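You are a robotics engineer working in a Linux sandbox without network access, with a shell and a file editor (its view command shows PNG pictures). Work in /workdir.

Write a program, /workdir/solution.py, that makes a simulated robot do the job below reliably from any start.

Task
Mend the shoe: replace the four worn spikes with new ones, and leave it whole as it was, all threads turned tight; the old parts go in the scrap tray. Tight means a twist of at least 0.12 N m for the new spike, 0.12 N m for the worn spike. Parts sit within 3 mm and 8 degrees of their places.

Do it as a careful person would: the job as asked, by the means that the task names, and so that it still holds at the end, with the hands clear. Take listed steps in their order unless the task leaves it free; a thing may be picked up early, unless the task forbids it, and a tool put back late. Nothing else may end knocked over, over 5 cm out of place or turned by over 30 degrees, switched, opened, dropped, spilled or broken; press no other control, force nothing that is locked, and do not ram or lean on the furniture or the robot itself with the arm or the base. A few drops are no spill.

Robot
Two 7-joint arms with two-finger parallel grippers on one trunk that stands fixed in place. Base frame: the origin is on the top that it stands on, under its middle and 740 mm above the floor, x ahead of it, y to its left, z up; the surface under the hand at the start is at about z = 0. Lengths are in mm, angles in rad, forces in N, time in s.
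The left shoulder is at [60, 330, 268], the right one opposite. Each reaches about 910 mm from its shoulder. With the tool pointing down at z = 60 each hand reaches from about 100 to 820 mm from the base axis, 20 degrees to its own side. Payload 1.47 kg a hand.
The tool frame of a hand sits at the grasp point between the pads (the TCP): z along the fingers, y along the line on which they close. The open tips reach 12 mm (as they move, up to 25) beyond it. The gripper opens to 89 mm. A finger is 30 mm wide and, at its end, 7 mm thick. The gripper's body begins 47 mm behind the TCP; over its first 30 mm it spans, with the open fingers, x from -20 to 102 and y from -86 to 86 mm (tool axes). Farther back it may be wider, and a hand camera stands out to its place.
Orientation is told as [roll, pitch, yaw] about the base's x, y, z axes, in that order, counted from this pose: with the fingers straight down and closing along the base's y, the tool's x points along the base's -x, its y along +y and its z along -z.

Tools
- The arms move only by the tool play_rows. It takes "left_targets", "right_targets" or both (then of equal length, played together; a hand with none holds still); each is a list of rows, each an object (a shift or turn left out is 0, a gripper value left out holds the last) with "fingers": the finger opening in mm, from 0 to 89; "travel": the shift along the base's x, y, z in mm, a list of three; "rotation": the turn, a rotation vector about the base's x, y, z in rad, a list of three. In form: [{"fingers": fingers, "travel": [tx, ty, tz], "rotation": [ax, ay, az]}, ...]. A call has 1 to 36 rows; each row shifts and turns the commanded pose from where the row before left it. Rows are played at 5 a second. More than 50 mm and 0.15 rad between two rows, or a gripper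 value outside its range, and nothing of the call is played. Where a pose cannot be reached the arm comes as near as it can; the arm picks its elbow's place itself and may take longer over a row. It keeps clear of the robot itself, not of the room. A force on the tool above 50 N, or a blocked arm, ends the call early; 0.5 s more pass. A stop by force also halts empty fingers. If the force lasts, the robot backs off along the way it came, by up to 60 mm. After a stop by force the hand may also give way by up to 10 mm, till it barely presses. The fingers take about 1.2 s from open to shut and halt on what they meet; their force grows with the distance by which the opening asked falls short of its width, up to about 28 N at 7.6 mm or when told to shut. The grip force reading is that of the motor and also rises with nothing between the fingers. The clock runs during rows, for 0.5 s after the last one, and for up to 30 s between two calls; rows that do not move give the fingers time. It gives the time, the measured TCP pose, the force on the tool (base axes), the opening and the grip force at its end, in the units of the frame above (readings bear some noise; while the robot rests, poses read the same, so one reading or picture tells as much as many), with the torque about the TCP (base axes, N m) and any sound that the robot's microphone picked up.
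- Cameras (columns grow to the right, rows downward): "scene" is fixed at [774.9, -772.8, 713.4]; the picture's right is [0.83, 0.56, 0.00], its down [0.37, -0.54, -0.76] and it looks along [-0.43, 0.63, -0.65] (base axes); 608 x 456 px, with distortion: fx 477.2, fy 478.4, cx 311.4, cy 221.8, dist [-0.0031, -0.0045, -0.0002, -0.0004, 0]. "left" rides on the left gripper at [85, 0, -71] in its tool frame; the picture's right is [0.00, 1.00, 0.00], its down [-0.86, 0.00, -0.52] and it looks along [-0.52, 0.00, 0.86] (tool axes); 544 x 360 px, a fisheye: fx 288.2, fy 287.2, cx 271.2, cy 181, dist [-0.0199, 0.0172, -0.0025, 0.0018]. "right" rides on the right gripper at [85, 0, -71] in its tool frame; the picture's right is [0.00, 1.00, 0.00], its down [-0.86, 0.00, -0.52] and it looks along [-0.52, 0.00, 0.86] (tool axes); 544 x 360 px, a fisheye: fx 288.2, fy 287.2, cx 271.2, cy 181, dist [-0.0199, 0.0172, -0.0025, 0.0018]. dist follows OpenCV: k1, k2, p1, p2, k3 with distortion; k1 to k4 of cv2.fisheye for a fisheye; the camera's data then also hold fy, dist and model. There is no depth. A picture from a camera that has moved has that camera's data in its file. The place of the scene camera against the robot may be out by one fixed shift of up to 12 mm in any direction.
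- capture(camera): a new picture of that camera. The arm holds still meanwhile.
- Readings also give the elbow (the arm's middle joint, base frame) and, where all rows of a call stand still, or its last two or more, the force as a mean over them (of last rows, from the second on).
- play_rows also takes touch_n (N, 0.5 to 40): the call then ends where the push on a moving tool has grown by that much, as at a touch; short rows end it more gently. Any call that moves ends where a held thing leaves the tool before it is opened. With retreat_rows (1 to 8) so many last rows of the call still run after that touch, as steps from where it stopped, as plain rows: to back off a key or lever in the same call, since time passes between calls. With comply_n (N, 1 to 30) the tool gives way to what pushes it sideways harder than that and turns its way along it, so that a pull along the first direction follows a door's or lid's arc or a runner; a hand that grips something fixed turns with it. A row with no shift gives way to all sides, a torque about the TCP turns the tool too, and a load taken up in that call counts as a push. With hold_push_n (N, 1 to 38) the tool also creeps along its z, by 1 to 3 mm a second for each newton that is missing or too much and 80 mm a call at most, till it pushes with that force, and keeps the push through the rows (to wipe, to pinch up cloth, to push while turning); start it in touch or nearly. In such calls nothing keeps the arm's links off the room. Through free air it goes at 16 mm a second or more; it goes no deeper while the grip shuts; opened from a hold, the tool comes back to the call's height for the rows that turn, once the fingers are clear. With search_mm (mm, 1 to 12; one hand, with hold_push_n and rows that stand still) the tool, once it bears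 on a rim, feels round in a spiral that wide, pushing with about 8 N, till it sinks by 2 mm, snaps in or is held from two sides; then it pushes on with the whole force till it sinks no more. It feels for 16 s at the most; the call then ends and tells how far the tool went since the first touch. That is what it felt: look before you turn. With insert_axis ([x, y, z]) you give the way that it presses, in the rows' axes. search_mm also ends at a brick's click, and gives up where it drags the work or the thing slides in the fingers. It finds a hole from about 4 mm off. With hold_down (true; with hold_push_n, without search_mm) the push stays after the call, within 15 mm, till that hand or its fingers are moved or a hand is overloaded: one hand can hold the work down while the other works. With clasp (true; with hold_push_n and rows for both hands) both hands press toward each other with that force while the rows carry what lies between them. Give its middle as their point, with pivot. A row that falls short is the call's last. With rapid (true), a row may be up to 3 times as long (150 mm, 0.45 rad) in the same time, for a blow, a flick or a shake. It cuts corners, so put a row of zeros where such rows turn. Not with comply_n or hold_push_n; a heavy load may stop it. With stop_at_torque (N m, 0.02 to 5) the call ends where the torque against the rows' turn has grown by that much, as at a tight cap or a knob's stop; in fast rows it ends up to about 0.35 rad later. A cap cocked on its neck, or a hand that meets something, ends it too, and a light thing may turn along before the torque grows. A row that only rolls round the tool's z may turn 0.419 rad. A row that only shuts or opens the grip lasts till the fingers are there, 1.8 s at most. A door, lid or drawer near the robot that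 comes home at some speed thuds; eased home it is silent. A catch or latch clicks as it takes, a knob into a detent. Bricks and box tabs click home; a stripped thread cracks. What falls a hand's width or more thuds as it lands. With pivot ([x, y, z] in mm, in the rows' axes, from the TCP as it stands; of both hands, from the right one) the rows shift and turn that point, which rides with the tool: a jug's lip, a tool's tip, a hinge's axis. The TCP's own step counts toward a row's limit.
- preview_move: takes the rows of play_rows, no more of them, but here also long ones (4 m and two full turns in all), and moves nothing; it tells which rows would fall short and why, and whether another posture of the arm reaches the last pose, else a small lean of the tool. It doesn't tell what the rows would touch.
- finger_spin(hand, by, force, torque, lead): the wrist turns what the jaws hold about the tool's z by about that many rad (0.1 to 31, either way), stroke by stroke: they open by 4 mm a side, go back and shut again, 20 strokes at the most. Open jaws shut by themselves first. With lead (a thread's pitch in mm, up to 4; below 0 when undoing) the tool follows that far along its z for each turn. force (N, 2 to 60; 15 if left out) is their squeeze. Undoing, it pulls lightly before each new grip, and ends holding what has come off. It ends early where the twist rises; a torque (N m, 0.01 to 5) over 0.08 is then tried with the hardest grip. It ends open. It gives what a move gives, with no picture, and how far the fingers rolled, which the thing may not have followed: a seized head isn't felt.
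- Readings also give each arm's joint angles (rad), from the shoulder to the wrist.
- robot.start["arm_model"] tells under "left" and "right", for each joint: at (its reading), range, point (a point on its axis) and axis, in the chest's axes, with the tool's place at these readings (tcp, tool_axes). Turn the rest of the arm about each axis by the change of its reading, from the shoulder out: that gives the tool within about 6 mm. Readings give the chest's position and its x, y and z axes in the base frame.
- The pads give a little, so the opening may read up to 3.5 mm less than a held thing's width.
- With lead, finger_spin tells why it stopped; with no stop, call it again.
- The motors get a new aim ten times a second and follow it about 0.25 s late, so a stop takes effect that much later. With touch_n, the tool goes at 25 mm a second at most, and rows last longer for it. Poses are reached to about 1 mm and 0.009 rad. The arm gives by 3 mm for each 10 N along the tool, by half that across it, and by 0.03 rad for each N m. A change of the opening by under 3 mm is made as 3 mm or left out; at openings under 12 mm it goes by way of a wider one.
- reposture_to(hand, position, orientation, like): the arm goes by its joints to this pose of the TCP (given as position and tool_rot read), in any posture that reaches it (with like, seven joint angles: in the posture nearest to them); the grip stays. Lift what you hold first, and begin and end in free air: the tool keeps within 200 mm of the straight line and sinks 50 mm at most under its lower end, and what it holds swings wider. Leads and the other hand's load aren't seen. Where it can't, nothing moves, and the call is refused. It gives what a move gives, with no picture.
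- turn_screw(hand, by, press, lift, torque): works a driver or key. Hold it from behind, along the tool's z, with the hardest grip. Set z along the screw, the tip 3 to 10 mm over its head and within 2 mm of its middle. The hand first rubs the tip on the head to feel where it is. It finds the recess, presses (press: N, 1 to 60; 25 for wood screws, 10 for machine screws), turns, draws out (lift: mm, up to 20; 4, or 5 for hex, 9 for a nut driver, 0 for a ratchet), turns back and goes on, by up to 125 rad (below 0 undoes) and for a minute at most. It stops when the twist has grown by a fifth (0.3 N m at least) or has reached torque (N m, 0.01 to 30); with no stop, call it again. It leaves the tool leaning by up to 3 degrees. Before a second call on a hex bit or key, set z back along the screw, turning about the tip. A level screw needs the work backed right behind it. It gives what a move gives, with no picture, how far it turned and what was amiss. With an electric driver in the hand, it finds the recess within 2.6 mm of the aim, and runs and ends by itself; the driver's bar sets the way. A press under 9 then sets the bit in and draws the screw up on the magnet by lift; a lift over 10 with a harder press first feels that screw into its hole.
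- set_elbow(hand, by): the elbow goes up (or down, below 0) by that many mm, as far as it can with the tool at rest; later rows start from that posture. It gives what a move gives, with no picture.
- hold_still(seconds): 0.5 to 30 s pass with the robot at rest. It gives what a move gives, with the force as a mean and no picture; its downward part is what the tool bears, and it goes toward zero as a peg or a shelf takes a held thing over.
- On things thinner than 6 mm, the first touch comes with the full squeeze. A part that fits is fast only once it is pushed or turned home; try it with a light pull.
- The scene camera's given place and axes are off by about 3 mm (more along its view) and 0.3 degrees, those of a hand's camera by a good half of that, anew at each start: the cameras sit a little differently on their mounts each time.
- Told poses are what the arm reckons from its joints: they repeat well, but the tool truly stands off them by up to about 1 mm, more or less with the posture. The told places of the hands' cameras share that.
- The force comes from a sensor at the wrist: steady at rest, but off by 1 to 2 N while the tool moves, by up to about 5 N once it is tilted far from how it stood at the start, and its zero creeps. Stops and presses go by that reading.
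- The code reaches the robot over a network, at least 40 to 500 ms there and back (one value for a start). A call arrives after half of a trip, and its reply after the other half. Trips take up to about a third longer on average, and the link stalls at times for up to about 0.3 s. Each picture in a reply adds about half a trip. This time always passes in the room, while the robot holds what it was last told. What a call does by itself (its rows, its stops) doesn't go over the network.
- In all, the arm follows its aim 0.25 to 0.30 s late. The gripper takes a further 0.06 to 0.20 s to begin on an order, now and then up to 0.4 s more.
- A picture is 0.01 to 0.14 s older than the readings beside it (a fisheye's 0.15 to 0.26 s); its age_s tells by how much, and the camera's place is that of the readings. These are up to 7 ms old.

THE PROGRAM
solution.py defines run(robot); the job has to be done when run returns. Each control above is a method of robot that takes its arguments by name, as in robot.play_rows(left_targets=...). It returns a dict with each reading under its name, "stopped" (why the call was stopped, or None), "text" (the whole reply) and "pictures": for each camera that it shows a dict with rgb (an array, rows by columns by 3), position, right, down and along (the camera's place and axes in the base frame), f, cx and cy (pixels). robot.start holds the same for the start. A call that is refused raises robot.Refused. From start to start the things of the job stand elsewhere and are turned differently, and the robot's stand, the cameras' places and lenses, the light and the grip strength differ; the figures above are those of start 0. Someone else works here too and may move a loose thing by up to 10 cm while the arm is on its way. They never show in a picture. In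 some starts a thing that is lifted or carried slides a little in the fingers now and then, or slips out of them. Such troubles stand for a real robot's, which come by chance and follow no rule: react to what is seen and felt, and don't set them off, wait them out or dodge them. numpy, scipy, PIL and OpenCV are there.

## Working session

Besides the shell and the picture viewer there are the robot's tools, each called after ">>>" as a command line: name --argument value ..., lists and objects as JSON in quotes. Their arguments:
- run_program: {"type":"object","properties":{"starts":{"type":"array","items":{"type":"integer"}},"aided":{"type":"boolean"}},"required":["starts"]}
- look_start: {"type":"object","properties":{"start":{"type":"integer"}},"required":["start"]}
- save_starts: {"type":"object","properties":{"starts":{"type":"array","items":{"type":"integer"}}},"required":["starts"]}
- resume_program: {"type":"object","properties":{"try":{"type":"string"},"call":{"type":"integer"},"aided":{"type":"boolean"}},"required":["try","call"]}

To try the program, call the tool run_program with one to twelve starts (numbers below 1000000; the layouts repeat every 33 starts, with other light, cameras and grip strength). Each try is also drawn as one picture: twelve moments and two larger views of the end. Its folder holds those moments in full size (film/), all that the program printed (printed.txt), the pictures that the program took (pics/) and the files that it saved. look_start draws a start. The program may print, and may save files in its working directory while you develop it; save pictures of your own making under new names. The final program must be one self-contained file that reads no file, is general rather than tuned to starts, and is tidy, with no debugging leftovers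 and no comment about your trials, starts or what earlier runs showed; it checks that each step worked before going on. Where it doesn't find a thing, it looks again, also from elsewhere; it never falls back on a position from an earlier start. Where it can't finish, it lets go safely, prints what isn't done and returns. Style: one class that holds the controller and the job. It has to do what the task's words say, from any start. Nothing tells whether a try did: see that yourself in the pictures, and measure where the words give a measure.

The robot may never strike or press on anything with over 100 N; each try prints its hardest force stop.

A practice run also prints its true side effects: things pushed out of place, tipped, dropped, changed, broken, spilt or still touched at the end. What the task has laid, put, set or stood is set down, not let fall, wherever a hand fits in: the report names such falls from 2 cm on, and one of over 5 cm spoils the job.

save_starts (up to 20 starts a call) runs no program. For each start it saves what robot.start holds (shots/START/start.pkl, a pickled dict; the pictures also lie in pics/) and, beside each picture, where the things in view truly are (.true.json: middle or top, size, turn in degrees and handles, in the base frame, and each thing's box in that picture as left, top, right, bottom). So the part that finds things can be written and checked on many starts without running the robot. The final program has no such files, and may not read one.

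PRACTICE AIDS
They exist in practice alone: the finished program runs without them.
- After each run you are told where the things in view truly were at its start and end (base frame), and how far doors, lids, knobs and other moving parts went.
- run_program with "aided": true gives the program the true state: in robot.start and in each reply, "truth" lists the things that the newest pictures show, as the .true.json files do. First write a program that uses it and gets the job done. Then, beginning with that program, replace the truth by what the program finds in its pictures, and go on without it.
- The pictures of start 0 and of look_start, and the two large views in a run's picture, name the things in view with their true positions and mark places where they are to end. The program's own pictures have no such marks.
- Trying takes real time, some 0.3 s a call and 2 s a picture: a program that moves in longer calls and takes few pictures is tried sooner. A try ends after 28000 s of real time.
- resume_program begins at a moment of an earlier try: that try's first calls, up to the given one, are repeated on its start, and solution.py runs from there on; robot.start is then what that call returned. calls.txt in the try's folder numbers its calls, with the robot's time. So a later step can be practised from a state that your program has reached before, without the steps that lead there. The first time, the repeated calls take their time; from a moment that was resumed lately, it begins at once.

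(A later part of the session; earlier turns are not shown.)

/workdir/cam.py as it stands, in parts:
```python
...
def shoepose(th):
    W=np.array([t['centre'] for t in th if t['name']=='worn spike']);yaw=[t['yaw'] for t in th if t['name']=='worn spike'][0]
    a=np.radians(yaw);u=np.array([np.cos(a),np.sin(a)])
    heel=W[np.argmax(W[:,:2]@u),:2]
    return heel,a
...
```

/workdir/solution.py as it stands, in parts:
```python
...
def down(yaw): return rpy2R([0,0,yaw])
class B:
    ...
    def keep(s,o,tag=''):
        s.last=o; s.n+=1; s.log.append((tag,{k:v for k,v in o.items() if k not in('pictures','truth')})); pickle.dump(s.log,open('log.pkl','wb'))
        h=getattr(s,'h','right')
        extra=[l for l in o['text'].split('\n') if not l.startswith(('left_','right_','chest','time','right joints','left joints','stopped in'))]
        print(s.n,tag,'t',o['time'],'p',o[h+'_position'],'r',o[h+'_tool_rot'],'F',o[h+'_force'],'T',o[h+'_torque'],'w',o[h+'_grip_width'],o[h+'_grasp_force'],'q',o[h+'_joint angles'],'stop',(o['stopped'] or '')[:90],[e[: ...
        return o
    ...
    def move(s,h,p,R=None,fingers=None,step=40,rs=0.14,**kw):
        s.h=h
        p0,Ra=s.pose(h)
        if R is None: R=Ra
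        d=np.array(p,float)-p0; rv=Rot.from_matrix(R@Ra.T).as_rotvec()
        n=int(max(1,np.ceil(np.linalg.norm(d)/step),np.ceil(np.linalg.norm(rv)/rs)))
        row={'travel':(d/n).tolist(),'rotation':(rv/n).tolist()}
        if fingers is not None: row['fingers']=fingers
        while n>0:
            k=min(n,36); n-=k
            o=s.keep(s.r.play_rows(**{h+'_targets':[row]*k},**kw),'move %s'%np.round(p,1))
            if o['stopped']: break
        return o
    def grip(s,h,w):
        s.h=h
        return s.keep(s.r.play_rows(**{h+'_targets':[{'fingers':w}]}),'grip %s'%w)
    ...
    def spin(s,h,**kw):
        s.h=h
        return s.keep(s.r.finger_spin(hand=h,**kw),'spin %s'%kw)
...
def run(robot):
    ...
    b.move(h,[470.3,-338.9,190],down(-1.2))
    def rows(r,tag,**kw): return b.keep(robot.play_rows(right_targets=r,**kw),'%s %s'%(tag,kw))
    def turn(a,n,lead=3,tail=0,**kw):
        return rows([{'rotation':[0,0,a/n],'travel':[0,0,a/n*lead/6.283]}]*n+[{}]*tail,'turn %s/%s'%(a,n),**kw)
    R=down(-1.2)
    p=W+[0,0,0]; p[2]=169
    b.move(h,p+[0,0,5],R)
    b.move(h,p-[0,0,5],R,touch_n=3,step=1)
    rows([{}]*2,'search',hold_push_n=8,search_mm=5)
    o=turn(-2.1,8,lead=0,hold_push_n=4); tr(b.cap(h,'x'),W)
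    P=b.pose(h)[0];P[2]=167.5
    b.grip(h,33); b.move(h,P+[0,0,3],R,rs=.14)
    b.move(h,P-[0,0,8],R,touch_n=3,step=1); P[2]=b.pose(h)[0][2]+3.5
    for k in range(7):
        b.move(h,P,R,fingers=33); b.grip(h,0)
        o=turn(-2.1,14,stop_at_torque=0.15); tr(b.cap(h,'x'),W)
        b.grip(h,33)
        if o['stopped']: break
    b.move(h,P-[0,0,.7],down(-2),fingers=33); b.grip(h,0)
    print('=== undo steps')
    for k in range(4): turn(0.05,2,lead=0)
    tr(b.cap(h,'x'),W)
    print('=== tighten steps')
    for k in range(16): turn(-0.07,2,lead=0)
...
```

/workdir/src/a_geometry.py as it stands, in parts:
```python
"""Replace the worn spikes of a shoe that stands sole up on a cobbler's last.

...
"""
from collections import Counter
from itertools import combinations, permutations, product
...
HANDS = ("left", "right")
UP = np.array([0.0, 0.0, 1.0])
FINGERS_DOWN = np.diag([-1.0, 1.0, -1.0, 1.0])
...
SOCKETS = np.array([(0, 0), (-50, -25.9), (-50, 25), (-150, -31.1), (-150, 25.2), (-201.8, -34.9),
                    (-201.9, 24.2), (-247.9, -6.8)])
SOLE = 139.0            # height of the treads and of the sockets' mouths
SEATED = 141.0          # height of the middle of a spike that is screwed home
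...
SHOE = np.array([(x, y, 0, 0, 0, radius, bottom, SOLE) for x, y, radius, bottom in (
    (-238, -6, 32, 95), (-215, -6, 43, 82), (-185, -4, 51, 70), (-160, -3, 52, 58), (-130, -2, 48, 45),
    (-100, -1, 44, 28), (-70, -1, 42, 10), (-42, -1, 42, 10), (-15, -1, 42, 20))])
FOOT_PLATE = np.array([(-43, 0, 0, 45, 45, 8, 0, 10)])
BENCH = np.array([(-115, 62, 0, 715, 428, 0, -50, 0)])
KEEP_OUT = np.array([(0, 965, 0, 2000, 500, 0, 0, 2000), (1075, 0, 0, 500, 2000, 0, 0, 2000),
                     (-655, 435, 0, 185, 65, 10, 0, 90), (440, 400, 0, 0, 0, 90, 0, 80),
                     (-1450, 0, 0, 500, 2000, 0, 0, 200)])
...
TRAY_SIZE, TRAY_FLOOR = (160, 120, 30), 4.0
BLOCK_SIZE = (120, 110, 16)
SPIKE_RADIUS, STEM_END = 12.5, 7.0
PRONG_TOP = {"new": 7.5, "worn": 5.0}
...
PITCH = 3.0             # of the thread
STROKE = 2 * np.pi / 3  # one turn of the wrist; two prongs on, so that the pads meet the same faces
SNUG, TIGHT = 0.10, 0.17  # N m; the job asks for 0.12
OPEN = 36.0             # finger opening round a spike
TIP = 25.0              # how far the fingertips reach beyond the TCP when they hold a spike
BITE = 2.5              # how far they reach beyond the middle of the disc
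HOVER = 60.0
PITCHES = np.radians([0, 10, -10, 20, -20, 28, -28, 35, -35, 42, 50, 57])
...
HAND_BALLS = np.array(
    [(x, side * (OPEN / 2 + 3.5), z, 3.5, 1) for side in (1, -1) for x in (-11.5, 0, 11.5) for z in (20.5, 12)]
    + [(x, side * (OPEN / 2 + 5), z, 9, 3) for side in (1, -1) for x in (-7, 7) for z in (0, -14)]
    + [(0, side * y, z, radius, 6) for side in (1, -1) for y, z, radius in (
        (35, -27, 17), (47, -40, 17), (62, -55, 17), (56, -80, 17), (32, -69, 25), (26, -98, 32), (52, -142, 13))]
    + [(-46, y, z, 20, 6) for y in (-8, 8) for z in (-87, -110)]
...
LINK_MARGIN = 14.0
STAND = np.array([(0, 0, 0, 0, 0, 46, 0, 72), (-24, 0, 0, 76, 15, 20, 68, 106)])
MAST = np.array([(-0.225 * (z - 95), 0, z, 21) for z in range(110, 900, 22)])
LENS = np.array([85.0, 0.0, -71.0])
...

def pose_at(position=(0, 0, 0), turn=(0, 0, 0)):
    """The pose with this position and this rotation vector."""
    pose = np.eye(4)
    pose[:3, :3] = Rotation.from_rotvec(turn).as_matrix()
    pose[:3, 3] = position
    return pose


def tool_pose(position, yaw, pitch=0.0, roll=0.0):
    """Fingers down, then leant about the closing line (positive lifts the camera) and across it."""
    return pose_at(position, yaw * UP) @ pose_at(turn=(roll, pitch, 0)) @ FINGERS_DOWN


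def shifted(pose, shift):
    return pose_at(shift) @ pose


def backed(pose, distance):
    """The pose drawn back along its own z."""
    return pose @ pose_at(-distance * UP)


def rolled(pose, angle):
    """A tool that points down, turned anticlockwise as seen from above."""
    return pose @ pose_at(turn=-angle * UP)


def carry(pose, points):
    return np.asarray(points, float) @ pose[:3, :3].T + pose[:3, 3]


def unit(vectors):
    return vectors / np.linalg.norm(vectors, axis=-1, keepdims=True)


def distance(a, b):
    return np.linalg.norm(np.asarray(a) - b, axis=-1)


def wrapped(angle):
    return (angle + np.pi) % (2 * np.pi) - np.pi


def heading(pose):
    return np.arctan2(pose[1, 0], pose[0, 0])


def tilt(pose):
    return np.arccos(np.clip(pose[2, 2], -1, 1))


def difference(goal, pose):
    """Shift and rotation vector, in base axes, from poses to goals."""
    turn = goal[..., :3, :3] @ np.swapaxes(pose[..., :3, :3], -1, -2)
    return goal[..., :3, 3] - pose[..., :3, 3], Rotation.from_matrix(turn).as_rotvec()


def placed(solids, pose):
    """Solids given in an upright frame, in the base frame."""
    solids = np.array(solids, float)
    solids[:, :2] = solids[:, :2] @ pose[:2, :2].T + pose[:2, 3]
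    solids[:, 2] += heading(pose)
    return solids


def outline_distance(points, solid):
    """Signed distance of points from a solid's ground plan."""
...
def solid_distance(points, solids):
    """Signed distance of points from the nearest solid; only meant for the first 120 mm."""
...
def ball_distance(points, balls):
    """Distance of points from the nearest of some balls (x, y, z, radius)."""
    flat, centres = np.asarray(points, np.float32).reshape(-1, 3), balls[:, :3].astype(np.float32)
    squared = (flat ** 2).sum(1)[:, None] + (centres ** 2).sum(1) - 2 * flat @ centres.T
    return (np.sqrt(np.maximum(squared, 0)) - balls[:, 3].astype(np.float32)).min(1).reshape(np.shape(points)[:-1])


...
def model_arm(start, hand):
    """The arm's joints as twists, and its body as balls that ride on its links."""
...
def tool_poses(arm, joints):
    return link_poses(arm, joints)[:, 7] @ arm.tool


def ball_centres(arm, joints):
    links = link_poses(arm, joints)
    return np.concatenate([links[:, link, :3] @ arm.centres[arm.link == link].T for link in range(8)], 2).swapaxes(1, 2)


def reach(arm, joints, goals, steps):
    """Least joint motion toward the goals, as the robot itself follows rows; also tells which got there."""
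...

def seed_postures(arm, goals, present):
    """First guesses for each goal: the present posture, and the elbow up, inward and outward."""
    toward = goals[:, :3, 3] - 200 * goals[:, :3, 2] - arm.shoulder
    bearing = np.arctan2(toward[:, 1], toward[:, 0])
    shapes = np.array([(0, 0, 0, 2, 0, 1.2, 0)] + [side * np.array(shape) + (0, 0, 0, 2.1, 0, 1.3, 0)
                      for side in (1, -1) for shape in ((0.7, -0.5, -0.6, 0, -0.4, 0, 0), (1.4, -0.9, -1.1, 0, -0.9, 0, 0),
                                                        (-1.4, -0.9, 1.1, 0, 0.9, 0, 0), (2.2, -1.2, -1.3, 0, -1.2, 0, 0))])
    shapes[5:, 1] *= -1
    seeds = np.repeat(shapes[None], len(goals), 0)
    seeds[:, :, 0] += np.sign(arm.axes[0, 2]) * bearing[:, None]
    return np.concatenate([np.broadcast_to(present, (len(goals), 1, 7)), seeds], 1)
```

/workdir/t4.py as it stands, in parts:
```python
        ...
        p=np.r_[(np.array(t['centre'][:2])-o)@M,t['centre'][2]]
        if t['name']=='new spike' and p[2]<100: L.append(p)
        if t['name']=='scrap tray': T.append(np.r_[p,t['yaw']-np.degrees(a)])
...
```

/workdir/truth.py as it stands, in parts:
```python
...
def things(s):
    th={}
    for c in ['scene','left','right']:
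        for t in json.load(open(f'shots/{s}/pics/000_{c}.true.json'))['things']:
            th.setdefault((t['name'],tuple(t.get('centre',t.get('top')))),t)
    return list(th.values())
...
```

```bash
cd /workdir/src; python - <<'EOF'
s=open('a_geometry.py').read()
i=s.index('def seed_postures')
s=s[:i]+'''def seed_postures(arm, goals, present):
    """First guesses for each goal: the present posture, and the elbow up or leaning to either side."""
    toward = goals[:, :3, 3] - 200 * goals[:, :3, 2] - arm.shoulder
    leans = ((0.7, -0.5, -0.6, -0.4), (1.4, -0.9, -1.1, -0.9), (1.5, 0.7, -1.9, 0.7), (2.2, -1.2, -1.3, -1.2))
    shapes = [(0, 0, 0, 2, 0, 1.2, 0)] + [(side * base, lean, side * upper, 2.1, side * lower, 1.3, 0)
                                          for side in (1, -1) for base, lean, upper, lower in leans]
    seeds = np.repeat([shapes], len(goals), 0)
    seeds[:, :, 0] += np.sign(arm.axes[0, 2]) * np.arctan2(toward[:, 1], toward[:, 0])[:, None]
    return np.concatenate([np.broadcast_to(present, (len(goals), 1, 7)), seeds], 1)
'''
open('a_geometry.py','w').write(s)
EOF
cat > b_vision.py <<'EOF'


# ------------------------------------------------------------------------------------------------ vision

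def project(view, points):
    """Pixels (column, row) of points."""
    x, y, z = np.moveaxis((np.asarray(points, float) - view.pose[:3, 3]) @ view.pose[:3, :3], -1, 0)
    k = view.dist
    if view.fisheye:
        off = np.hypot(x, y) + 1e-9
        angle = np.arctan2(off, z)
        scale = angle * np.polyval([k[3], k[2], k[1], k[0], 1], angle ** 2) / off
    else:
        z = np.maximum(z, 1)
        scale = np.polyval([k[4], k[1], k[0], 1], np.minimum((x ** 2 + y ** 2) / z ** 2, 2)) / z
    return np.stack([view.matrix[0, 2] + view.matrix[0, 0] * x * scale,
                     view.matrix[1, 2] + view.matrix[1, 1] * y * scale], -1)


def rays(view, pixels):
    undistort = cv2.fisheye.undistortPoints if view.fisheye else cv2.undistortPoints
    flat = undistort(np.array(pixels, float).reshape(-1, 1, 2), view.matrix, view.dist).reshape(-1, 2)
    return (unit(np.c_[flat, np.ones(len(flat))]) @ view.pose[:3, :3].T).reshape(*np.shape(pixels)[:-1], 3)


def at_height(view, pixels, height):
    """Where the pixels' rays come down to a height; very far away if they don't."""
    ways, origin = rays(view, pixels), view.pose[:3, 3]
    return origin + ways * ((height - origin[2]) / np.minimum(ways[..., 2:], -1e-3))


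def in_frame(view, points, border):
    pixels = project(view, points)
    return np.all((pixels >= border) & (pixels < np.array(view.size) - border), axis=-1)


def coarse_pixels(view):
    return np.stack(np.meshgrid(*(np.arange(1.5, length, 4) for length in view.size)), -1)


def full_size(view, coarse):
    return cv2.resize(coarse.astype(np.float32), view.size, interpolation=cv2.INTER_LINEAR)


def read_picture(camera, picture, correction):
    """A view: the camera's data, and masks of the colours once the bench has been made grey."""
    told = pose_at(picture["position"])
    told[:3, :3] = np.transpose([picture["right"], picture["down"], picture["along"]])
    matrix = np.array([[picture["f"], 0, picture["cx"]], [0, picture.get("fy", picture["f"]), picture["cy"]], [0, 0, 1]])
    fisheye = picture.get("model") == "fisheye"
    view = Record(camera=camera, told=told, pose=told @ correction, matrix=matrix, fisheye=fisheye,
                  dist=np.array(picture.get("dist", np.zeros(5)), float), size=picture["rgb"].shape[1::-1])
    image = cv2.GaussianBlur(picture["rgb"].astype(np.float32) / 255, (0, 0), 0.6)
    _, saturation, value = cv2.split(cv2.cvtColor(image, cv2.COLOR_RGB2HSV))
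    nearby = distance(at_height(view, coarse_pixels(view), 0), (300, 0, 0)) < 700
    grey = (saturation < 0.3) & (value > 0.15) & (value < 0.9) & (full_size(view, nearby) > 0.5)
    if grey.sum() > 2000:
        image /= np.median(image[grey] / image[grey].mean(1, keepdims=True), axis=0)
    hue, saturation, value = cv2.split(cv2.cvtColor(image, cv2.COLOR_RGB2HSV))
    hue = (hue + 180) % 360 - 180
    orange = (hue > 10.5) & (hue < 27) & (saturation > 0.56) & (value > 0.1)
    tan = (hue > 24) & (hue < 47) & (saturation > 0.25) & (value > 0.08) & ~orange
    red = (hue > -12) & (hue <= 10.5) & (saturation > 0.3) & (value > 0.1)
    clean = lambda mask: cv2.medianBlur(mask.astype(np.uint8), 3) > 0
    view.masks = {"new": clean(orange), "worn": clean(tan), "block": clean(tan), "tray": clean(red)}
    return view


def blobs(view, mask, height):
    """The patches of a mask as (point at that height, area in square mm across the line of sight)."""
    _, _, stats, centres = cv2.connectedComponentsWithStats(mask.astype(np.uint8))
    kept = np.flatnonzero(stats[1:, cv2.CC_STAT_AREA] >= 12) + 1
    if not len(kept):
        return []
    centres = centres[kept]
    points, middle = at_height(view, centres, height), rays(view, centres)
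    spread = np.linalg.norm(np.cross(rays(view, centres + (1, 0)) - middle, rays(view, centres + (0, 1)) - middle), axis=1)
    return list(zip(points, stats[kept, cv2.CC_STAT_AREA] * spread * distance(points, view.pose[:3, 3]) ** 2))


def shape_of(kind):
    """Convex parts whose union is the thing's coloured body, and a spike's metal stem."""
    def drum(radius, bottom, top):
        return [(radius * np.cos(a), radius * np.sin(a), z) for a in np.arange(16) * np.pi / 8 for z in (bottom, top)]

    stem = []
    if kind in PRONG_TOP:
        prong = [(r, side * half, z) for side in (1, -1)
                 for z, half, radii in ((0, 3.4, (7.5, 12.2)), (PRONG_TOP[kind], 2.3, (9.2, 12.2))) for r in radii]
        parts = [drum(12, -2.5, 2.5)] + [carry(pose_at(turn=k * np.pi / 3 * UP), prong) for k in range(6)]
        stem = drum(3.5, -STEM_END, -2.5)
    else:
        half = np.array(TRAY_SIZE if kind == "tray" else BLOCK_SIZE) / 2
        parts = [[half * corner for corner in product((-1, -0.5, 0, 0.5, 1), (-1, -0.5, 0, 0.5, 1), (-1, 1))]]
    ends = np.cumsum([0] + [len(part) for part in parts])
    return Record(points=np.array([point for part in parts + [stem] for point in part]),
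                  parts=[slice(a, b) for a, b in zip(ends, ends[1:])], stem=slice(ends[-1], None) if stem else None)


SHAPES = {kind: shape_of(kind) for kind in ("new", "worn", "tray", "block")}


def lowest_point(kind, pose):
    return carry(pose, SHAPES[kind].points)[:, 2].min()


def cut_patch(view, kind, pose, known):
    """The part of a view round a thing, scaled to a handy size; known masks the pixels that count."""
    pixels = project(view, carry(pose, SHAPES[kind].points))
    pad = 0.3 * np.ptp(pixels, axis=0).max() + 3
    left, top = np.clip(pixels.min(0) - pad, 0, np.array(view.size) - 4).astype(int)
    right, bottom = np.clip(pixels.max(0) + pad, (left + 4, top + 4), view.size).astype(int)
    size = np.maximum(np.array([right - left, bottom - top]) * 64 // max(right - left, bottom - top, 40), 4)
    crop = lambda mask: cv2.resize(mask[top:bottom, left:right].astype(np.float32), size, interpolation=cv2.INTER_AREA)
    return Record(view=view, corner=np.array([left, top]), zoom=size / (right - left, bottom - top), size=size,
                  seen=crop(view.masks[kind]), known=crop(known) > 0.9)


def silhouette(patch, kind, pose, swell=1.0):
    shape, fine = SHAPES[kind], 4
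    pixels = project(patch.view, carry(pose, shape.points * swell))
    pixels = np.clip(((pixels + 0.5 - patch.corner) * patch.zoom * fine - 0.5) * 8, -1e5, 1e5).astype(np.int32)
    canvas = np.zeros(patch.size[::-1] * fine, np.uint8)
    for part in shape.parts:
        cv2.fillConvexPoly(canvas, cv2.convexHull(pixels[part]), 255, shift=3)
    if shape.stem and (patch.view.pose[:3, 3] - pose[:3, 3]) @ pose[:3, 2] < 0:
        cv2.fillConvexPoly(canvas, cv2.convexHull(pixels[shape.stem]), 0, shift=3)
    return cv2.resize(canvas, patch.size, interpolation=cv2.INTER_AREA).astype(np.float32) / 255


def fit_pose(patches, kind, guess, slack, rounds=8):
    """Move a thing till its silhouettes match; slack is how far it may be off along and about its own axes.

    Returns the pose, and the share of the silhouettes that still doesn't match.
    """
    slack = np.append(slack, 0.03)
    free, nudge = np.flatnonzero(slack), np.array([0.5, 0.5, 0.5, 0.05, 0.05, 0.05, 0.02])
    if kind not in PRONG_TOP:
        nudge[:3] = 3

    def drawn(change):
        pose = guess @ pose_at(change[:3], change[3:6])
        return pose, [silhouette(patch, kind, pose, 1 + change[6]) for patch in patches]

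    def errors(change):
        misses = [cv2.GaussianBlur((image - patch.seen) * patch.known, (0, 0), 1.0).ravel()
                  for image, patch in zip(drawn(change)[1], patches)]
        return np.concatenate(misses + [0.7 * change[free] / slack[free]])

    change = np.zeros(7)
    error = errors(change)
    for _ in range(rounds):
        slopes = np.transpose([(errors(change + nudge * (np.arange(7) == k)) - error) / nudge[k] for k in free])
        step = np.zeros(7)
        step[free] = np.linalg.solve(slopes.T @ slopes, -slopes.T @ error)
        trials = [(errors(change + share * step), change + share * step) for share in (2.5, 1, 0.4)]
        better, moved = min(trials, key=lambda trial: trial[0] @ trial[0])
        if better @ better > 0.995 * error @ error:
            break
        error, change = better, moved
    pose, images = drawn(change)
    wrong = sum((np.abs(image - patch.seen) * patch.known).sum() for image, patch in zip(images, patches))
    whole = sum((np.maximum(image, patch.seen) * patch.known).sum() for image, patch in zip(images, patches))
    return Record(pose=pose, misfit=(wrong + 5) / (whole + 5))


def best_fit(patches, kind, guesses, slack):
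    """Try every guess briefly and finish the most promising ones."""
    fits = sorted((fit_pose(patches, kind, guess, slack, 3) for guess in guesses), key=lambda fit: fit.misfit)
    return min((fit_pose(patches, kind, fit.pose, slack) for fit in fits[:3]), key=lambda fit: fit.misfit)


def match_sole(view):
    """The shoe's pose that puts most of its sockets under spikes in this view, and their number."""
    found = [(point[:2], kind) for kind in PRONG_TOP for point, area in blobs(view, view.masks[kind], SEATED + 1)
             if 180 < area < 900 and distance(point, 0) < 1200]
    spots = np.array([point for point, _ in found])
    best = (0, None)
    for (a, kind), (b, _) in combinations(found, 2):
        for first, second in permutations(SOCKETS, 2) if kind == "new" else ():
            if abs(distance(a, b) - distance(first, second)) > 9:
                continue
            turn = np.arctan2(*(b - a)[::-1]) - np.arctan2(*(second - first)[::-1])
            pose = pose_at((*(a + b) / 2, 0), turn * UP) @ pose_at((*-(first + second) / 2, 0))
            misses = distance(carry(pose, np.c_[SOCKETS, np.zeros(8)])[:, None, :2], spots).min(1)
            score = np.maximum(0, 1 - (misses / 12) ** 2).sum()
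            if score > best[0]:
                best = (score, pose)
    return best
EOF
cd /workdir; cat > t5.py <<'EOF'
import sys,pickle,numpy as np,os,time
exec(open('src/a_geometry.py').read()+open('src/b_vision.py').read())
from cam import shoepose; from truth import things
np.set_printoptions(precision=2,suppress=True,linewidth=150)
for s in sorted(map(int,os.listdir('shots'))):
    st=pickle.load(open(f'shots/{s}/start.pkl','rb'));o,a=shoepose(things(s));out=[]
    t=time.time()
    for cn in ('scene','left','right'):
        v=read_picture(cn,st['pictures'][cn],np.eye(4));sc,P=match_sole(v)
        out.append('%s %.1f'%(cn,sc)+('' if P is None else ' e%4.0f a%5.1f'%(distance(P[:2,3],o),np.degrees(wrapped(heading(P)-a)))))
    print(s,' | '.join(x.ljust(22) for x in out),round(time.time()-t,1))
EOF
python t5.py
```

```text
0 scene 7.9 e  15 a -0.1 | left 7.0 e   2 a  0.0  | right 8.0 e   1 a -0.5 0.2
1 scene 8.0 e   3 a  0.2 | left 5.9 e   3 a -0.4  | right 6.0 e   3 a -0.3 0.2
2 scene 8.0 e   5 a  0.3 | left 7.9 e   4 a -0.1  | right 8.0 e   4 a -0.0 0.2
3 scene 8.0 e   1 a  0.0 | left 7.0 e   1 a  0.1  | right 6.7 e   7 a -0.4 0.2
4 scene 7.9 e  11 a -0.2 | left 4.0 e   2 a -0.5  | right 8.0 e   4 a -0.4 0.2
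5 scene 8.0 e   6 a -0.1 | left 6.0 e   1 a  0.0  | right 8.0 e   1 a -0.3 0.1
6 scene 7.0 e   4 a -0.2 | left 6.7 e   3 a -0.2  | right 8.0 e   1 a -0.1 0.2
7 scene 8.0 e   6 a  0.1 | left 5.0 e   4 a -0.0  | right 6.0 e   5 a -0.1 0.1
8 scene 7.9 e  10 a -0.2 | left 5.8 e   1 a -0.8  | right 8.0 e   4 a -0.3 0.2
9 scene 7.9 e  12 a -0.1 | left 7.0 e   2 a  0.1  | right 8.0 e   1 a -0.0 0.2
10 scene 8.0 e  11 a  0.2 | left 3.0 e   1 a -0.4  | right 7.9 e   7 a -0.1 0.2
11 scene 7.9 e   6 a -0.3 | left 4.9 e   3 a -0.2  | right 8.0 e   1 a  0.0 0.2
12 scene 8.0 e   3 a -0.1 | left 6.0 e   2 a -0.2  | right 8.0 e   1 a  0.2 0.2
13 scene 8.0 e   9 a  0.1 | left 5.0 e   2 a  0.3  | right 8.0 e   2 a  0.1 0.2
14 scene 8.0 e   2 a  0.5 | left 6.0 e   2 a -0.1  | right 8.0 e   2 a -0.0 0.2
15 scene 8.0 e  11 a -0.1 | left 5.9 e   2 a -0.1  | right 8.0 e   5 a -0.0 0.2
16 scene 8.0 e   5 a -0.0 | left 7.0 e   1 a -0.1  | right 8.0 e   2 a -0.1 0.2
17 scene 7.9 e   4 a -0.3 | left 7.0 e   1 a -0.1  | right 8.0 e   2 a -0.0 0.2
18 scene 8.0 e   7 a -0.0 | left 7.0 e   3 a -0.2  | right 4.8 e   5 a  1.8 0.2
19 scene 8.0 e   4 a -0.3 | left 5.6 e   1 a -1.2  | right 8.0 e   1 a  0.1 0.2
20 scene 8.0 e  12 a  0.3 | left 8.0 e   2 a  0.4  | right 5.9 e   4 a  0.3 0.1
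21 scene 8.0 e   6 a  0.0 | left 8.0 e   1 a -0.3  | right 4.9 e   1 a -0.0 0.2
22 scene 7.9 e  15 a -0.1 | left 3.7 e   5 a -1.3  | right 0.0              0.1
23 scene 8.0 e   5 a -0.3 | left 5.0 e   1 a -0.0  | right 8.0 e   2 a -0.1 0.2
24 scene 7.9 e   9 a  0.4 | left 8.0 e   1 a  0.2  | right 7.0 e   3 a  0.0 0.2
25 scene 8.0 e  12 a  0.2 | left 4.0 e   5 a -0.5  | right 0.0              0.1
26 scene 7.0 e  10 a -0.0 | left 2.0 e 279 a120.0  | right 6.8 e   2 a  0.9 0.1
27 scene 8.0 e   8 a -0.2 | left 5.5 e   3 a -0.5  | right 4.0 e   1 a -1.0 0.1
28 scene 8.0 e  13 a  0.1 | left 8.0 e   2 a  0.1  | right 4.0 e   3 a  0.1 0.2
29 scene 8.0 e   3 a  0.2 | left 8.0 e   2 a -0.1  | right 8.0 e   5 a -0.3 0.2
30 scene 8.0 e   4 a -0.1 | left 6.8 e   2 a -0.4  | right 6.0 e   4 a -0.0 0.1
31 scene 7.9 e  11 a -0.2 | left 6.0 e   1 a -0.2  | right 6.0 e   3 a -0.2 0.1
32 scene 8.0 e   4 a  0.3 | left 7.0 e   2 a  0.2  | right 7.9 e   3 a -0.1 0.2
33 scene 8.0 e   8 a  0.5 | left 7.0 e   4 a -0.2  | right 8.0 e   3 a -0.0 0.2
40 scene 8.0 e   7 a  0.0 | left 5.0 e   0 a  0.4  | right 6.8 e   5 a -0.8 0.1
53 scene 7.9 e  16 a  0.3 | left 8.0 e   4 a -0.1  | right 6.0 e   2 a -0.0 0.1
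55 scene 7.8 e   9 a  0.3 | left 8.0 e   2 a -0.1  | right 3.0 e   4 a  0.1 0.1
62 scene 8.0 e   4 a  0.1 | left 8.0 e   3 a -0.1  | right 8.0 e   5 a -0.2 0.2
66 scene 8.0 e   7 a  0.3 | left 8.0 e   3 a  0.2  | right 8.0 e   2 a -0.0 0.2
73 scene 8.0 e  10 a  0.2 | left 6.7 e   1 a  0.2  | right 3.0 e   1 a -0.1 0.2
86 scene 8.0 e   2 a -0.4 | left 6.0 e   4 a -0.2  | right 8.0 e   2 a -0.0 0.2
88 scene 8.0 e  11 a -0.0 | left 4.0 e   4 a -0.1  | right 0.0              0.1
1000 scene 8.0 e   6 a  0.2 | left 5.9 e   3 a -0.0  | right 7.7 e   1 a  0.1 0.2
2001 scene 8.0 e   6 a  0.2 | left 8.0 e   3 a -0.1  | right 6.0 e   4 a -0.1 0.2
50002 scene 8.0 e  11 a  0.4 | left 0.0               | right 6.0 e   3 a  0.2 0.2
```

```bash
cd /workdir; cat > t6.py <<'EOF'
import sys,pickle,numpy as np,os,time,glob
exec(open('src/a_geometry.py').read()+open('src/b_vision.py').read())
np.set_printoptions(precision=1,suppress=True,linewidth=150)
tiles=[]
for f in sorted(glob.glob('runs/00[4-8]*/[a-k]*.pkl')):
    d=pickle.load(open(f,'rb'))
    if not isinstance(d,dict) or d['pic']['model']!='fisheye' or not d['truth']: continue
    v=read_picture('right',d['pic'],np.eye(4));out=[]
    for t in d['truth']:
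        if t['name'] not in('new spike','worn spike'): continue
        kind=t['name'].split()[0];c=np.array(t['centre'],float)+(0,0,1 if kind=='worn' else 0)
        if not in_frame(v,c,35) or distance(c,v.pose[:3,3])>330: continue
        g=pose_at(c+(2,-2,0));p=cut_patch(v,kind,g,np.ones(v.size[::-1]))
        t0=time.time();F=best_fit([p],kind,[g@pose_at(turn=(0,0,a)) for a in (0,.35,.7)],(10,10,0,0,0,1))
        e=(F.pose[:3,3]-c)
        out.append('%s d%3.0f %s %.2f'%(kind[0],distance(c,v.pose[:3,3]),e[:2],F.misfit))
        if len(tiles)<60 and distance(c,v.pose[:3,3])<230:
            im=np.dstack([silhouette(p,kind,F.pose)*0,silhouette(p,kind,F.pose),p.seen]);tiles.append(cv2.resize((im*255).astype(np.uint8),(128,128)))
    print(f[5:8],f[-6:-4],' | '.join(out[:6]))
print(time.time()-t0)
cv2.imwrite('v/a.png',np.vstack([np.hstack(tiles[i:i+12]) for i in range(0,len(tiles)//12*12,12)]))
EOF
python t6.py | head -32
```

```text
004 a1 n d192 [ 1.6 -0. ] 0.04 | n d207 [ 1.  -1.1] 0.06 | w d226 [ 2.1 -1.1] 0.04 | w d207 [0.5 0.2] 0.23
004 a2 n d295 [0.3 3.8] 0.06 | n d119 [1.  0.4] 0.03 | n d142 [ 0.  -1.2] 0.06 | n d288 [6.5 4.2] 1.00 | w d141 [-0.2  0.5] 0.07
004 a3 n d295 [-0.   3.9] 0.06 | n d119 [0.8 0.3] 0.03 | n d142 [-0.2 -1.3] 0.06 | n d288 [6.5 3.9] 1.00 | w d141 [-0.5  0.4] 0.07
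004 a4 n d295 [-0.  4.] 0.06 | n d119 [0.7 0.3] 0.03 | n d142 [-0.3 -1.3] 0.06 | n d288 [7.  4.2] 1.00 | w d141 [-0.6  0.4] 0.07
004 a5 n d295 [-0.  4.] 0.06 | n d119 [0.8 0.3] 0.03 | n d142 [-0.3 -1.3] 0.06 | n d288 [6.4 3.1] 1.00 | w d141 [-1.8  0.4] 0.33
004 a6 n d149 [-0.6  1.5] 0.03
004 a7 n d130 [-1.3  1.4] 0.03
004 a8 n d156 [-2.5  1. ] 0.05
005 b1 n d278 [-0.3  4.7] 0.05 | n d 99 [0.5 0.4] 0.05 | n d126 [-0.7 -1.6] 0.07 | n d270 [6.9 3.8] 1.00 | w d125 [-1.5  0.9] 0.15
005 b2 n d279 [-0.2  4.7] 0.06 | n d 99 [0.5 0.4] 0.04 | n d126 [-0.7 -1.5] 0.07 | n d270 [7.3 6.1] 1.00 | w d125 [-6.5  2. ] 0.37
005 30 n d314 [5.6 4.2] 1.00 | n d302 [0.7 1.6] 0.07 | n d170 [ 3.5 -3.6] 0.17 | n d151 [ 3.5 -2.2] 0.11 | n d278 [ 1.4 -2.9] 0.06 | w d234 [ 3.7 -4.3] 0.06
005 31 n d309 [0.2 4.4] 0.06 | n d105 [1.2 1.2] 0.03 | n d115 [ 0.3 -0.3] 0.04 | n d256 [6.6 3.8] 1.00 | w d126 [-6.4  5.4] 0.63
005 b4 n d301 [-0.3  4.1] 0.05 | n d124 [0.5 0.6] 0.03 | n d147 [-0.2 -0.8] 0.07 | n d293 [7.3 3.9] 1.00 | w d126 [-8.6  1.2] 0.50
006 c0 w d290 [-1.6  1.4] 0.20 | w d126 [-4.3  7.7] 0.60
006 0b w d226 [-1.   0.3] 0.31 | w d127 [3.7 1.4] 0.25
006 0c w d221 [-4.3  1.7] 0.05 | w d126 [-1.6 -1.6] 0.15
006 c1 w d127 [-1.6 -1.2] 0.06
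006 c2 n d282 [-4.6  1.7] 0.08 | w d239 [-2.9  1.1] 0.05 | w d301 [-1.2  0.6] 0.06
006 c3 n d141 [-0.7  1.2] 0.04
006 c4 n d125 [-0.9  1.2] 0.05
006 c5 n d125 [-1.2  0.4] 0.09
006 c6 n d314 [ 2.1 -0.7] 0.06 | n d125 [-1.7  0.3] 0.09
006 c7 n d300 [1.4 0.3] 0.06 | n d126 [-1.4 -0.9] 0.06 | n d195 [ 0.8 -1.2] 0.05 | n d231 [ 0.  -2.8] 0.09 | w d285 [ 1.1 -2. ] 0.07
006 c8 n d257 [1.3 0.9] 0.05 | n d126 [-2.5 -1.5] 0.15 | n d128 [ 0.6 -0.6] 0.03 | n d158 [-0.5 -2.4] 0.05 | n d304 [-17.6  -3.4] 0.15 | w d211 [ 1.  -2.1] 0.06
006 c9 n d125 [-1.3 -0.6] 0.11 | n d123 [ 0.8 -0.5] 0.04 | n d154 [-0.5 -2.5] 0.06 | n d300 [-17.9  -1.2] 0.15 | w d208 [ 1.  -2.1] 0.06
006 d0 n d301 [-0.4 15.3] 0.19 | n d215 [ 6.4 -1.6] 0.08 | n d127 [ 1.7 -0.2] 0.07 | n d156 [2.8 5.3] 0.27 | n d125 [ 3.  -1.6] 0.04 | n d249 [ 2.  -2.6] 0.05
006 d1 n d307 [4.9 3.5] 1.00 | n d127 [ 1.1 -2.2] 0.20 | n d168 [4.4 1.3] 0.23 | n d166 [-2.8 -7.8] 0.51 | n d299 [ 1.8 -2. ] 0.15
006 d4 n d326 [4.8 4. ] 1.00 | n d147 [ 0.7 -2.1] 0.05 | n d184 [4.  1.6] 0.24 | n d181 [-3.2 -7.6] 0.48 | n d319 [ 1.2 -2.8] 0.08
007 g0 
007 g1 
007 g2 
007 g3 
```

View /workdir/v/a.png

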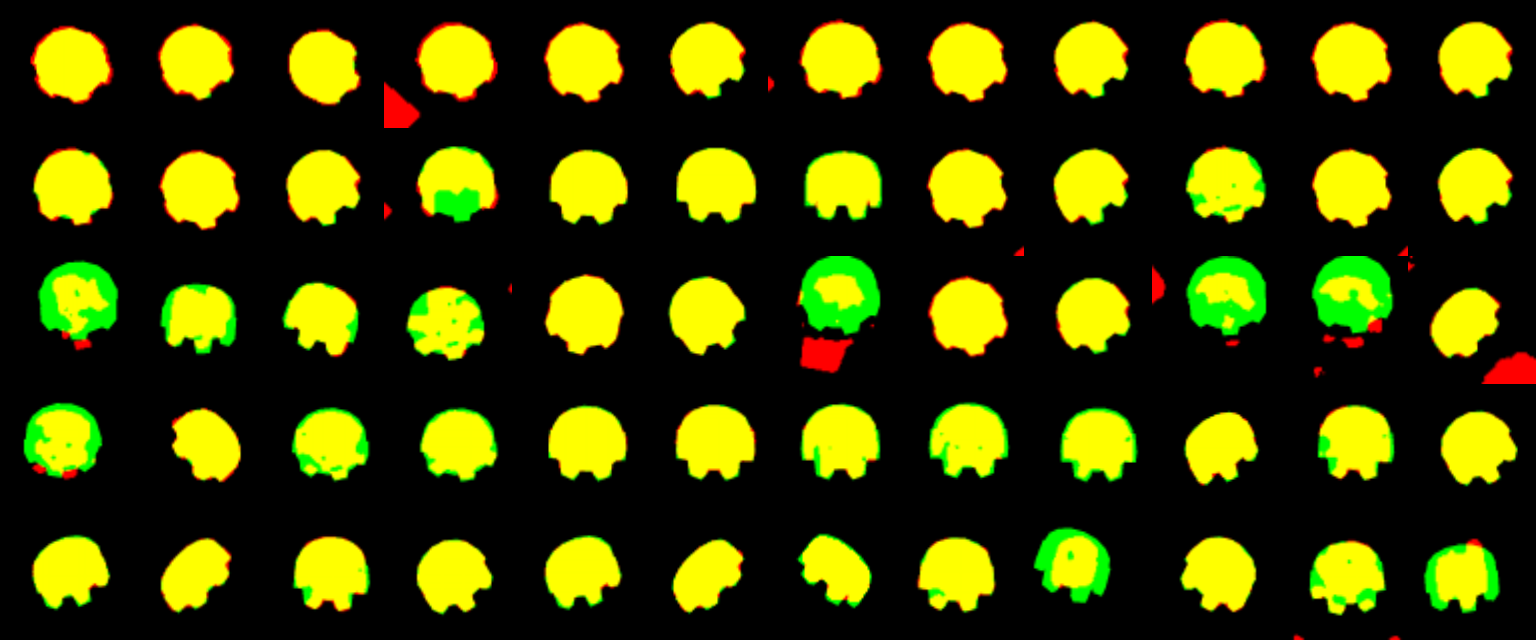

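```bash
cd /workdir/src; python - <<'EOF'
s=open('b_vision.py').read()
i=s.index('def fit_pose');j=s.index('def match_sole')
s=s[:i]+'''def fit_pose(patches, kind, guess, slack, axes=np.eye(3), rounds=8):
    """Move a thing till its silhouettes match; gives the pose and the share that still doesn't match.

    slack tells how far the guess may be off: along the three axes, about them, and about its own z.
    """
    slack = np.append(slack, 0.03)
    free, nudge = np.flatnonzero(slack), np.array([0.5 if kind in PRONG_TOP else 3] * 3 + [0.05] * 4 + [0.02])

    def drawn(change):
        pose = pose_at(turn=axes @ change[3:6]) @ guess @ pose_at(turn=change[6] * UP)
        pose[:3, 3] = guess[:3, 3] + axes @ change[:3]
        return pose, [silhouette(patch, kind, pose, 1 + change[7]) for patch in patches]

    def errors(change):
        misses = [cv2.GaussianBlur((image - patch.seen) * patch.known, (0, 0), 1.0).ravel()
                  for image, patch in zip(drawn(change)[1], patches)]
        return np.concatenate(misses + [0.7 * change[free] / slack[free]])

    change = np.zeros(8)
    error = errors(change)
    for _ in range(rounds):
        slopes = np.transpose([(errors(change + nudge * (np.arange(8) == k)) - error) / nudge[k] for k in free])
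        step = np.zeros(8)
        step[free] = np.linalg.solve(slopes.T @ slopes, -slopes.T @ error)
        trials = [(errors(change + share * step), change + share * step) for share in (2.5, 1, 0.4)]
        better, moved = min(trials, key=lambda trial: trial[0] @ trial[0])
        if better @ better > 0.995 * error @ error:
            break
        error, change = better, moved
    pose, images = drawn(change)
    wrong = sum((np.abs(image - patch.seen) * patch.known).sum() for image, patch in zip(images, patches))
    whole = sum((np.maximum(image, patch.seen) * patch.known).sum() for image, patch in zip(images, patches))
    return Record(pose=pose, misfit=(wrong + 5) / (whole + 5))


def best_fit(patches, kind, guesses, slack, axes=np.eye(3)):
    """Try every guess briefly and finish the most promising ones."""
    misfit = lambda fit: fit.misfit
    fits = sorted((fit_pose(patches, kind, guess, slack, axes, 3) for guess in guesses), key=misfit)
    return min((fit_pose(patches, kind, fit.pose, slack, axes) for fit in fits[:1 + len(fits) // 12]), key=misfit)


def spun(pose, count=3):
    """A spike's pose with its prongs set in some different ways."""
    return [pose @ pose_at(turn=k * np.pi / 3 / count * UP) for k in range(count)]


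'''+s[j:]
s=s.replace("(saturation > 0.56) & (value > 0.1)","(saturation > 0.56) & (value > 0.06)")
s+='''

# ------------------------------------------------------------------------------------ gripping a spike

def upright_in(inside):
    """Whether a spike, posed in the tool frame, is held so that it can be screwed in."""
    return inside[2, 2] < -np.cos(0.2) and abs(inside[0, 3]) < 4 and inside[2, 3] > TIP - BITE - 3


def put_downs(kind, inside):
    """Ways to set a held spike on a floor, best first: (price, the tool's pitch, its height over the floor).

    The price grows with the fall and, for a new spike, with the number of grips that righting it will take.
    """
    righting = np.arctan2(inside[0, 2], -inside[2, 2])
    ways = []
    for pitch in np.append(PITCHES, np.clip(righting, PITCHES.min(), PITCHES.max())):
        tool = tool_pose((0, 0, 0), 0, pitch)
        spike = tool @ inside
        under_spike, under_pads = -lowest_point(kind, spike), TIP * np.cos(pitch) + 15 * abs(np.sin(pitch)) + 1.5
        price = 0.4 * abs(pitch) + 0.2 * max(0, under_pads - under_spike)
        if kind == "new":
            price += np.interp(np.degrees(tilt(spike)), (0, 12, 22, 55, 75, 104, 120), (0, 1, 3, 3.3, 6, 6.3, 10))
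        ways.append((price, pitch, max(under_spike, under_pads)))
    return sorted(ways)


def grips(kind, spike, floor):
    """Ways to take a spike by its rim, priced by what will be left to do with it."""
    lean = np.arctan2(spike[1, 2], spike[0, 2])
    level = abs(spike[2, 2]) > np.cos(0.2)
    groups = [(0, np.arange(24) * np.pi / 12)] if level else [
        (5 * abs(skew), [lean + side + skew]) for side in (0, np.pi) for skew in (0, 0.25, -0.25)]
    options = []
    for (skew_price, yaws), pitch, aside in product(groups, PITCHES, (0, 6, -6)):
        tool = tool_pose((0, 0, 0), yaws[0], pitch)
        bite = BITE + 2 * (1 - (tool[:3, 2] @ spike[:3, 2]) ** 2) * (not level)
        if pitch:
            # Leant over, the pads' lower corner has to stay off the floor, so the spike sits near that corner.
            limit = (spike[2, 3] - floor - 2 - bite * np.cos(pitch)) / abs(np.sin(pitch)) - 15
            if limit < -12 or aside and np.sign(pitch) * aside > limit:
                continue
            aside = np.sign(pitch) * min(np.sign(pitch) * aside, limit)
        inside = np.linalg.inv(tool) @ spike
        inside[:3, 3] = (aside, 0, TIP - bite)
        rest = 0 if kind == "new" and upright_in(inside) else 2 + put_downs(kind, inside)[0][0]
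        for yaw in yaws:
            pose = tool_pose(spike[:3, 3], yaw, pitch) @ pose_at(-inside[:3, 3])
            options.append(Record(pose=pose, price=rest + skew_price + 0.6 * abs(pitch) + 0.04 * abs(aside)))
    return options


def crowding(spare):
    """The price of having only this much room to spare."""
    return 1.5 * np.exp(-np.maximum(spare, 0) / 12)


def joint_way(a, b):
    return np.linalg.norm((b - a) * (1, 1, 1, 1, 0.7, 0.7, 0.4), axis=-1)
'''
open('b_vision.py','w').write(s)
EOF
cat > c_class.py <<'EOF'


class Cobbler:
    """The controller and the job."""

    def __init__(self, robot):
        self.robot, self.readings = robot, robot.start
        self.arms = {hand: model_arm(robot.start, hand) for hand in HANDS}
        self.random = np.random.default_rng(0)
        self.hand = None            # the hand at work; the other one is parked
        self.parking = {}           # hand -> joint angles
        self.held = None            # the spike in the hand: its kind and its pose in the tool frame
        self.shoe = None            # pose of the shoe
        self.sightings = []         # of spikes in their sockets, to place the shoe and the cameras
        self.corrections = {camera: np.eye(4) for camera in ("scene", *HANDS)}
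        self.seen = {}              # socket -> what the pictures last showed in it
        self.state = {}             # socket -> "worn", "empty", "started", "tight" or "sound"
        self.able = {}              # socket -> the hands that can work on it
        self.boxes = {"tray": None, "block": None}
        self.loose = {"new": [], "worn": []}
        self.scrapped = []          # where worn spikes lie, in the tray's frame
        self.last_place = None      # where a spike last left the hand
        self.failures = Counter()
        self.variety = 0.05         # scatter on the prices, so that a step that failed is tried another way

    # ------------------------------------------------------------------------------------------ the room

    def joints(self, hand):
        return np.array(self.readings[hand + "_joint angles"])

    def tool(self, hand=None):
        hand = hand or self.hand
        turn = Rotation.from_euler("xyz", self.readings[hand + "_tool_rot"]).as_rotvec()
        return pose_at(self.readings[hand + "_position"], turn) @ FINGERS_DOWN

    def socket_at(self, socket, height=SEATED):
        return carry(self.shoe, (*SOCKETS[socket], height))

    def box_solid(self, kind, top=None):
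        length, width, height = TRAY_SIZE if kind == "tray" else BLOCK_SIZE
        if self.boxes[kind] is None:
            return np.empty((0, 8))
        return placed([(0, 0, 0, length / 2, width / 2, 0, 0, top or height)], self.boxes[kind])

    def solids(self, spikes=True):
        """All that the arms have to stay off, but for the bench, the mast and each other."""
        solids = [STAND, [(*arm.shoulder[:2], 0, 0, 0, 64, 0, 14) for arm in self.arms.values()],
                  placed([*SHOE, *FOOT_PLATE, *KEEP_OUT], self.shoe), self.box_solid("block"),
                  placed([(x, y, 0, 0, 0, SPIKE_RADIUS, SOLE, SEATED + 7) for x, y in SOCKETS], self.shoe),
                  self.box_solid("tray", TRAY_FLOOR)]
        if self.boxes["tray"] is not None:
            length, width, height = TRAY_SIZE[0] / 2 - 3, TRAY_SIZE[1] / 2 - 3, TRAY_SIZE[2]
            walls = [wall for side in (1, -1) for wall in ((side * length, 0, 0, 0, width, 4, 0, height),
                                                           (0, side * width, 0, length, 0, 4, 0, height))]
            solids.append(placed(walls, self.boxes["tray"]))
        if spikes:
            solids += [[(x, y, 0, 0, 0, SPIKE_RADIUS, 0, round(z) + 8)] for x, y, z in self.loose["new"]]
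        return np.concatenate(solids)

    def floors(self, point):
        """The heights at which a thing can rest at this spot, from the top down."""
        under = np.concatenate([placed([*SHOE, *FOOT_PLATE], self.shoe), self.box_solid("block"),
                                self.box_solid("tray", TRAY_FLOOR)])
        return sorted({0.0} | {solid[7] for solid in under if outline_distance(point, solid) < 0}, reverse=True)

    def on_bench(self, points, border=0):
        return outline_distance(points, placed(BENCH, self.shoe)[0]) < -border

    def balls(self, hand, joints):
        arm = self.arms[hand]
        return np.c_[ball_centres(arm, joints[None])[0], arm.radius]

    def other_arm(self, hand):
        """The mast, and the other arm as it will stand while this hand works."""
        other = HANDS[hand == "left"]
        joints = self.parking.get(other) if other == self.hand else None
        return np.concatenate([MAST, self.balls(other, self.joints(other) if joints is None else joints)])

    def spare(self, centres, radius, margin, robot_balls, travelling):
        """The least room that rows of balls have beyond their margins; on the way, margins are wider."""
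        clear = np.minimum(solid_distance(centres, self.solids()), ball_distance(centres, robot_balls) - 5)
        clear = np.minimum(clear, centres[..., 2] - (28 if travelling else 0)) - radius
        if travelling:
            return (clear - np.maximum(margin, 12)).min(-1)
        return ((clear - margin) * np.where(margin < 4, 6, 1)).min(-1)

    def hand_spare(self, poses, travelling=False):
        centres = HAND_BALLS[:, :3] @ poses[:, :3, :3].swapaxes(1, 2) + poses[:, None, :3, 3]
        posts = [self.balls(hand, self.joints(hand))[self.arms[hand].link == 0] for hand in HANDS]
        return self.spare(centres, HAND_BALLS[:, 3], HAND_BALLS[:, 4], np.concatenate([MAST, *posts]), travelling)

    def arm_spare(self, hand, joints, travelling=False, last_link=7):
        """Room to spare in rows of postures: from the room, the robot itself and the joints' ends."""
        arm = self.arms[hand]
        centres = ball_centres(arm, joints).astype(np.float32)
        some, (a, b) = (arm.link >= 2) & (arm.link <= last_link), arm.pairs
        return np.min([
            self.spare(centres[:, some], arm.radius[some], arm.margin[some], self.other_arm(hand), travelling),
            (distance(centres[:, a], centres[:, b]) - arm.radius[a] - arm.radius[b]).min(1) - LINK_MARGIN,
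            120 * (np.minimum(joints - arm.limits[0], arm.limits[1] - joints).min(1) - 0.12),
            950 - centres[..., 2].max(1)], axis=0)

    # ------------------------------------------------------------------------------------------ planning

    def plan(self, options, hands, sweep=0.0, approach=True):
        """Postures for the options (tool poses with prices), cheapest first; hands maps hands to prices.

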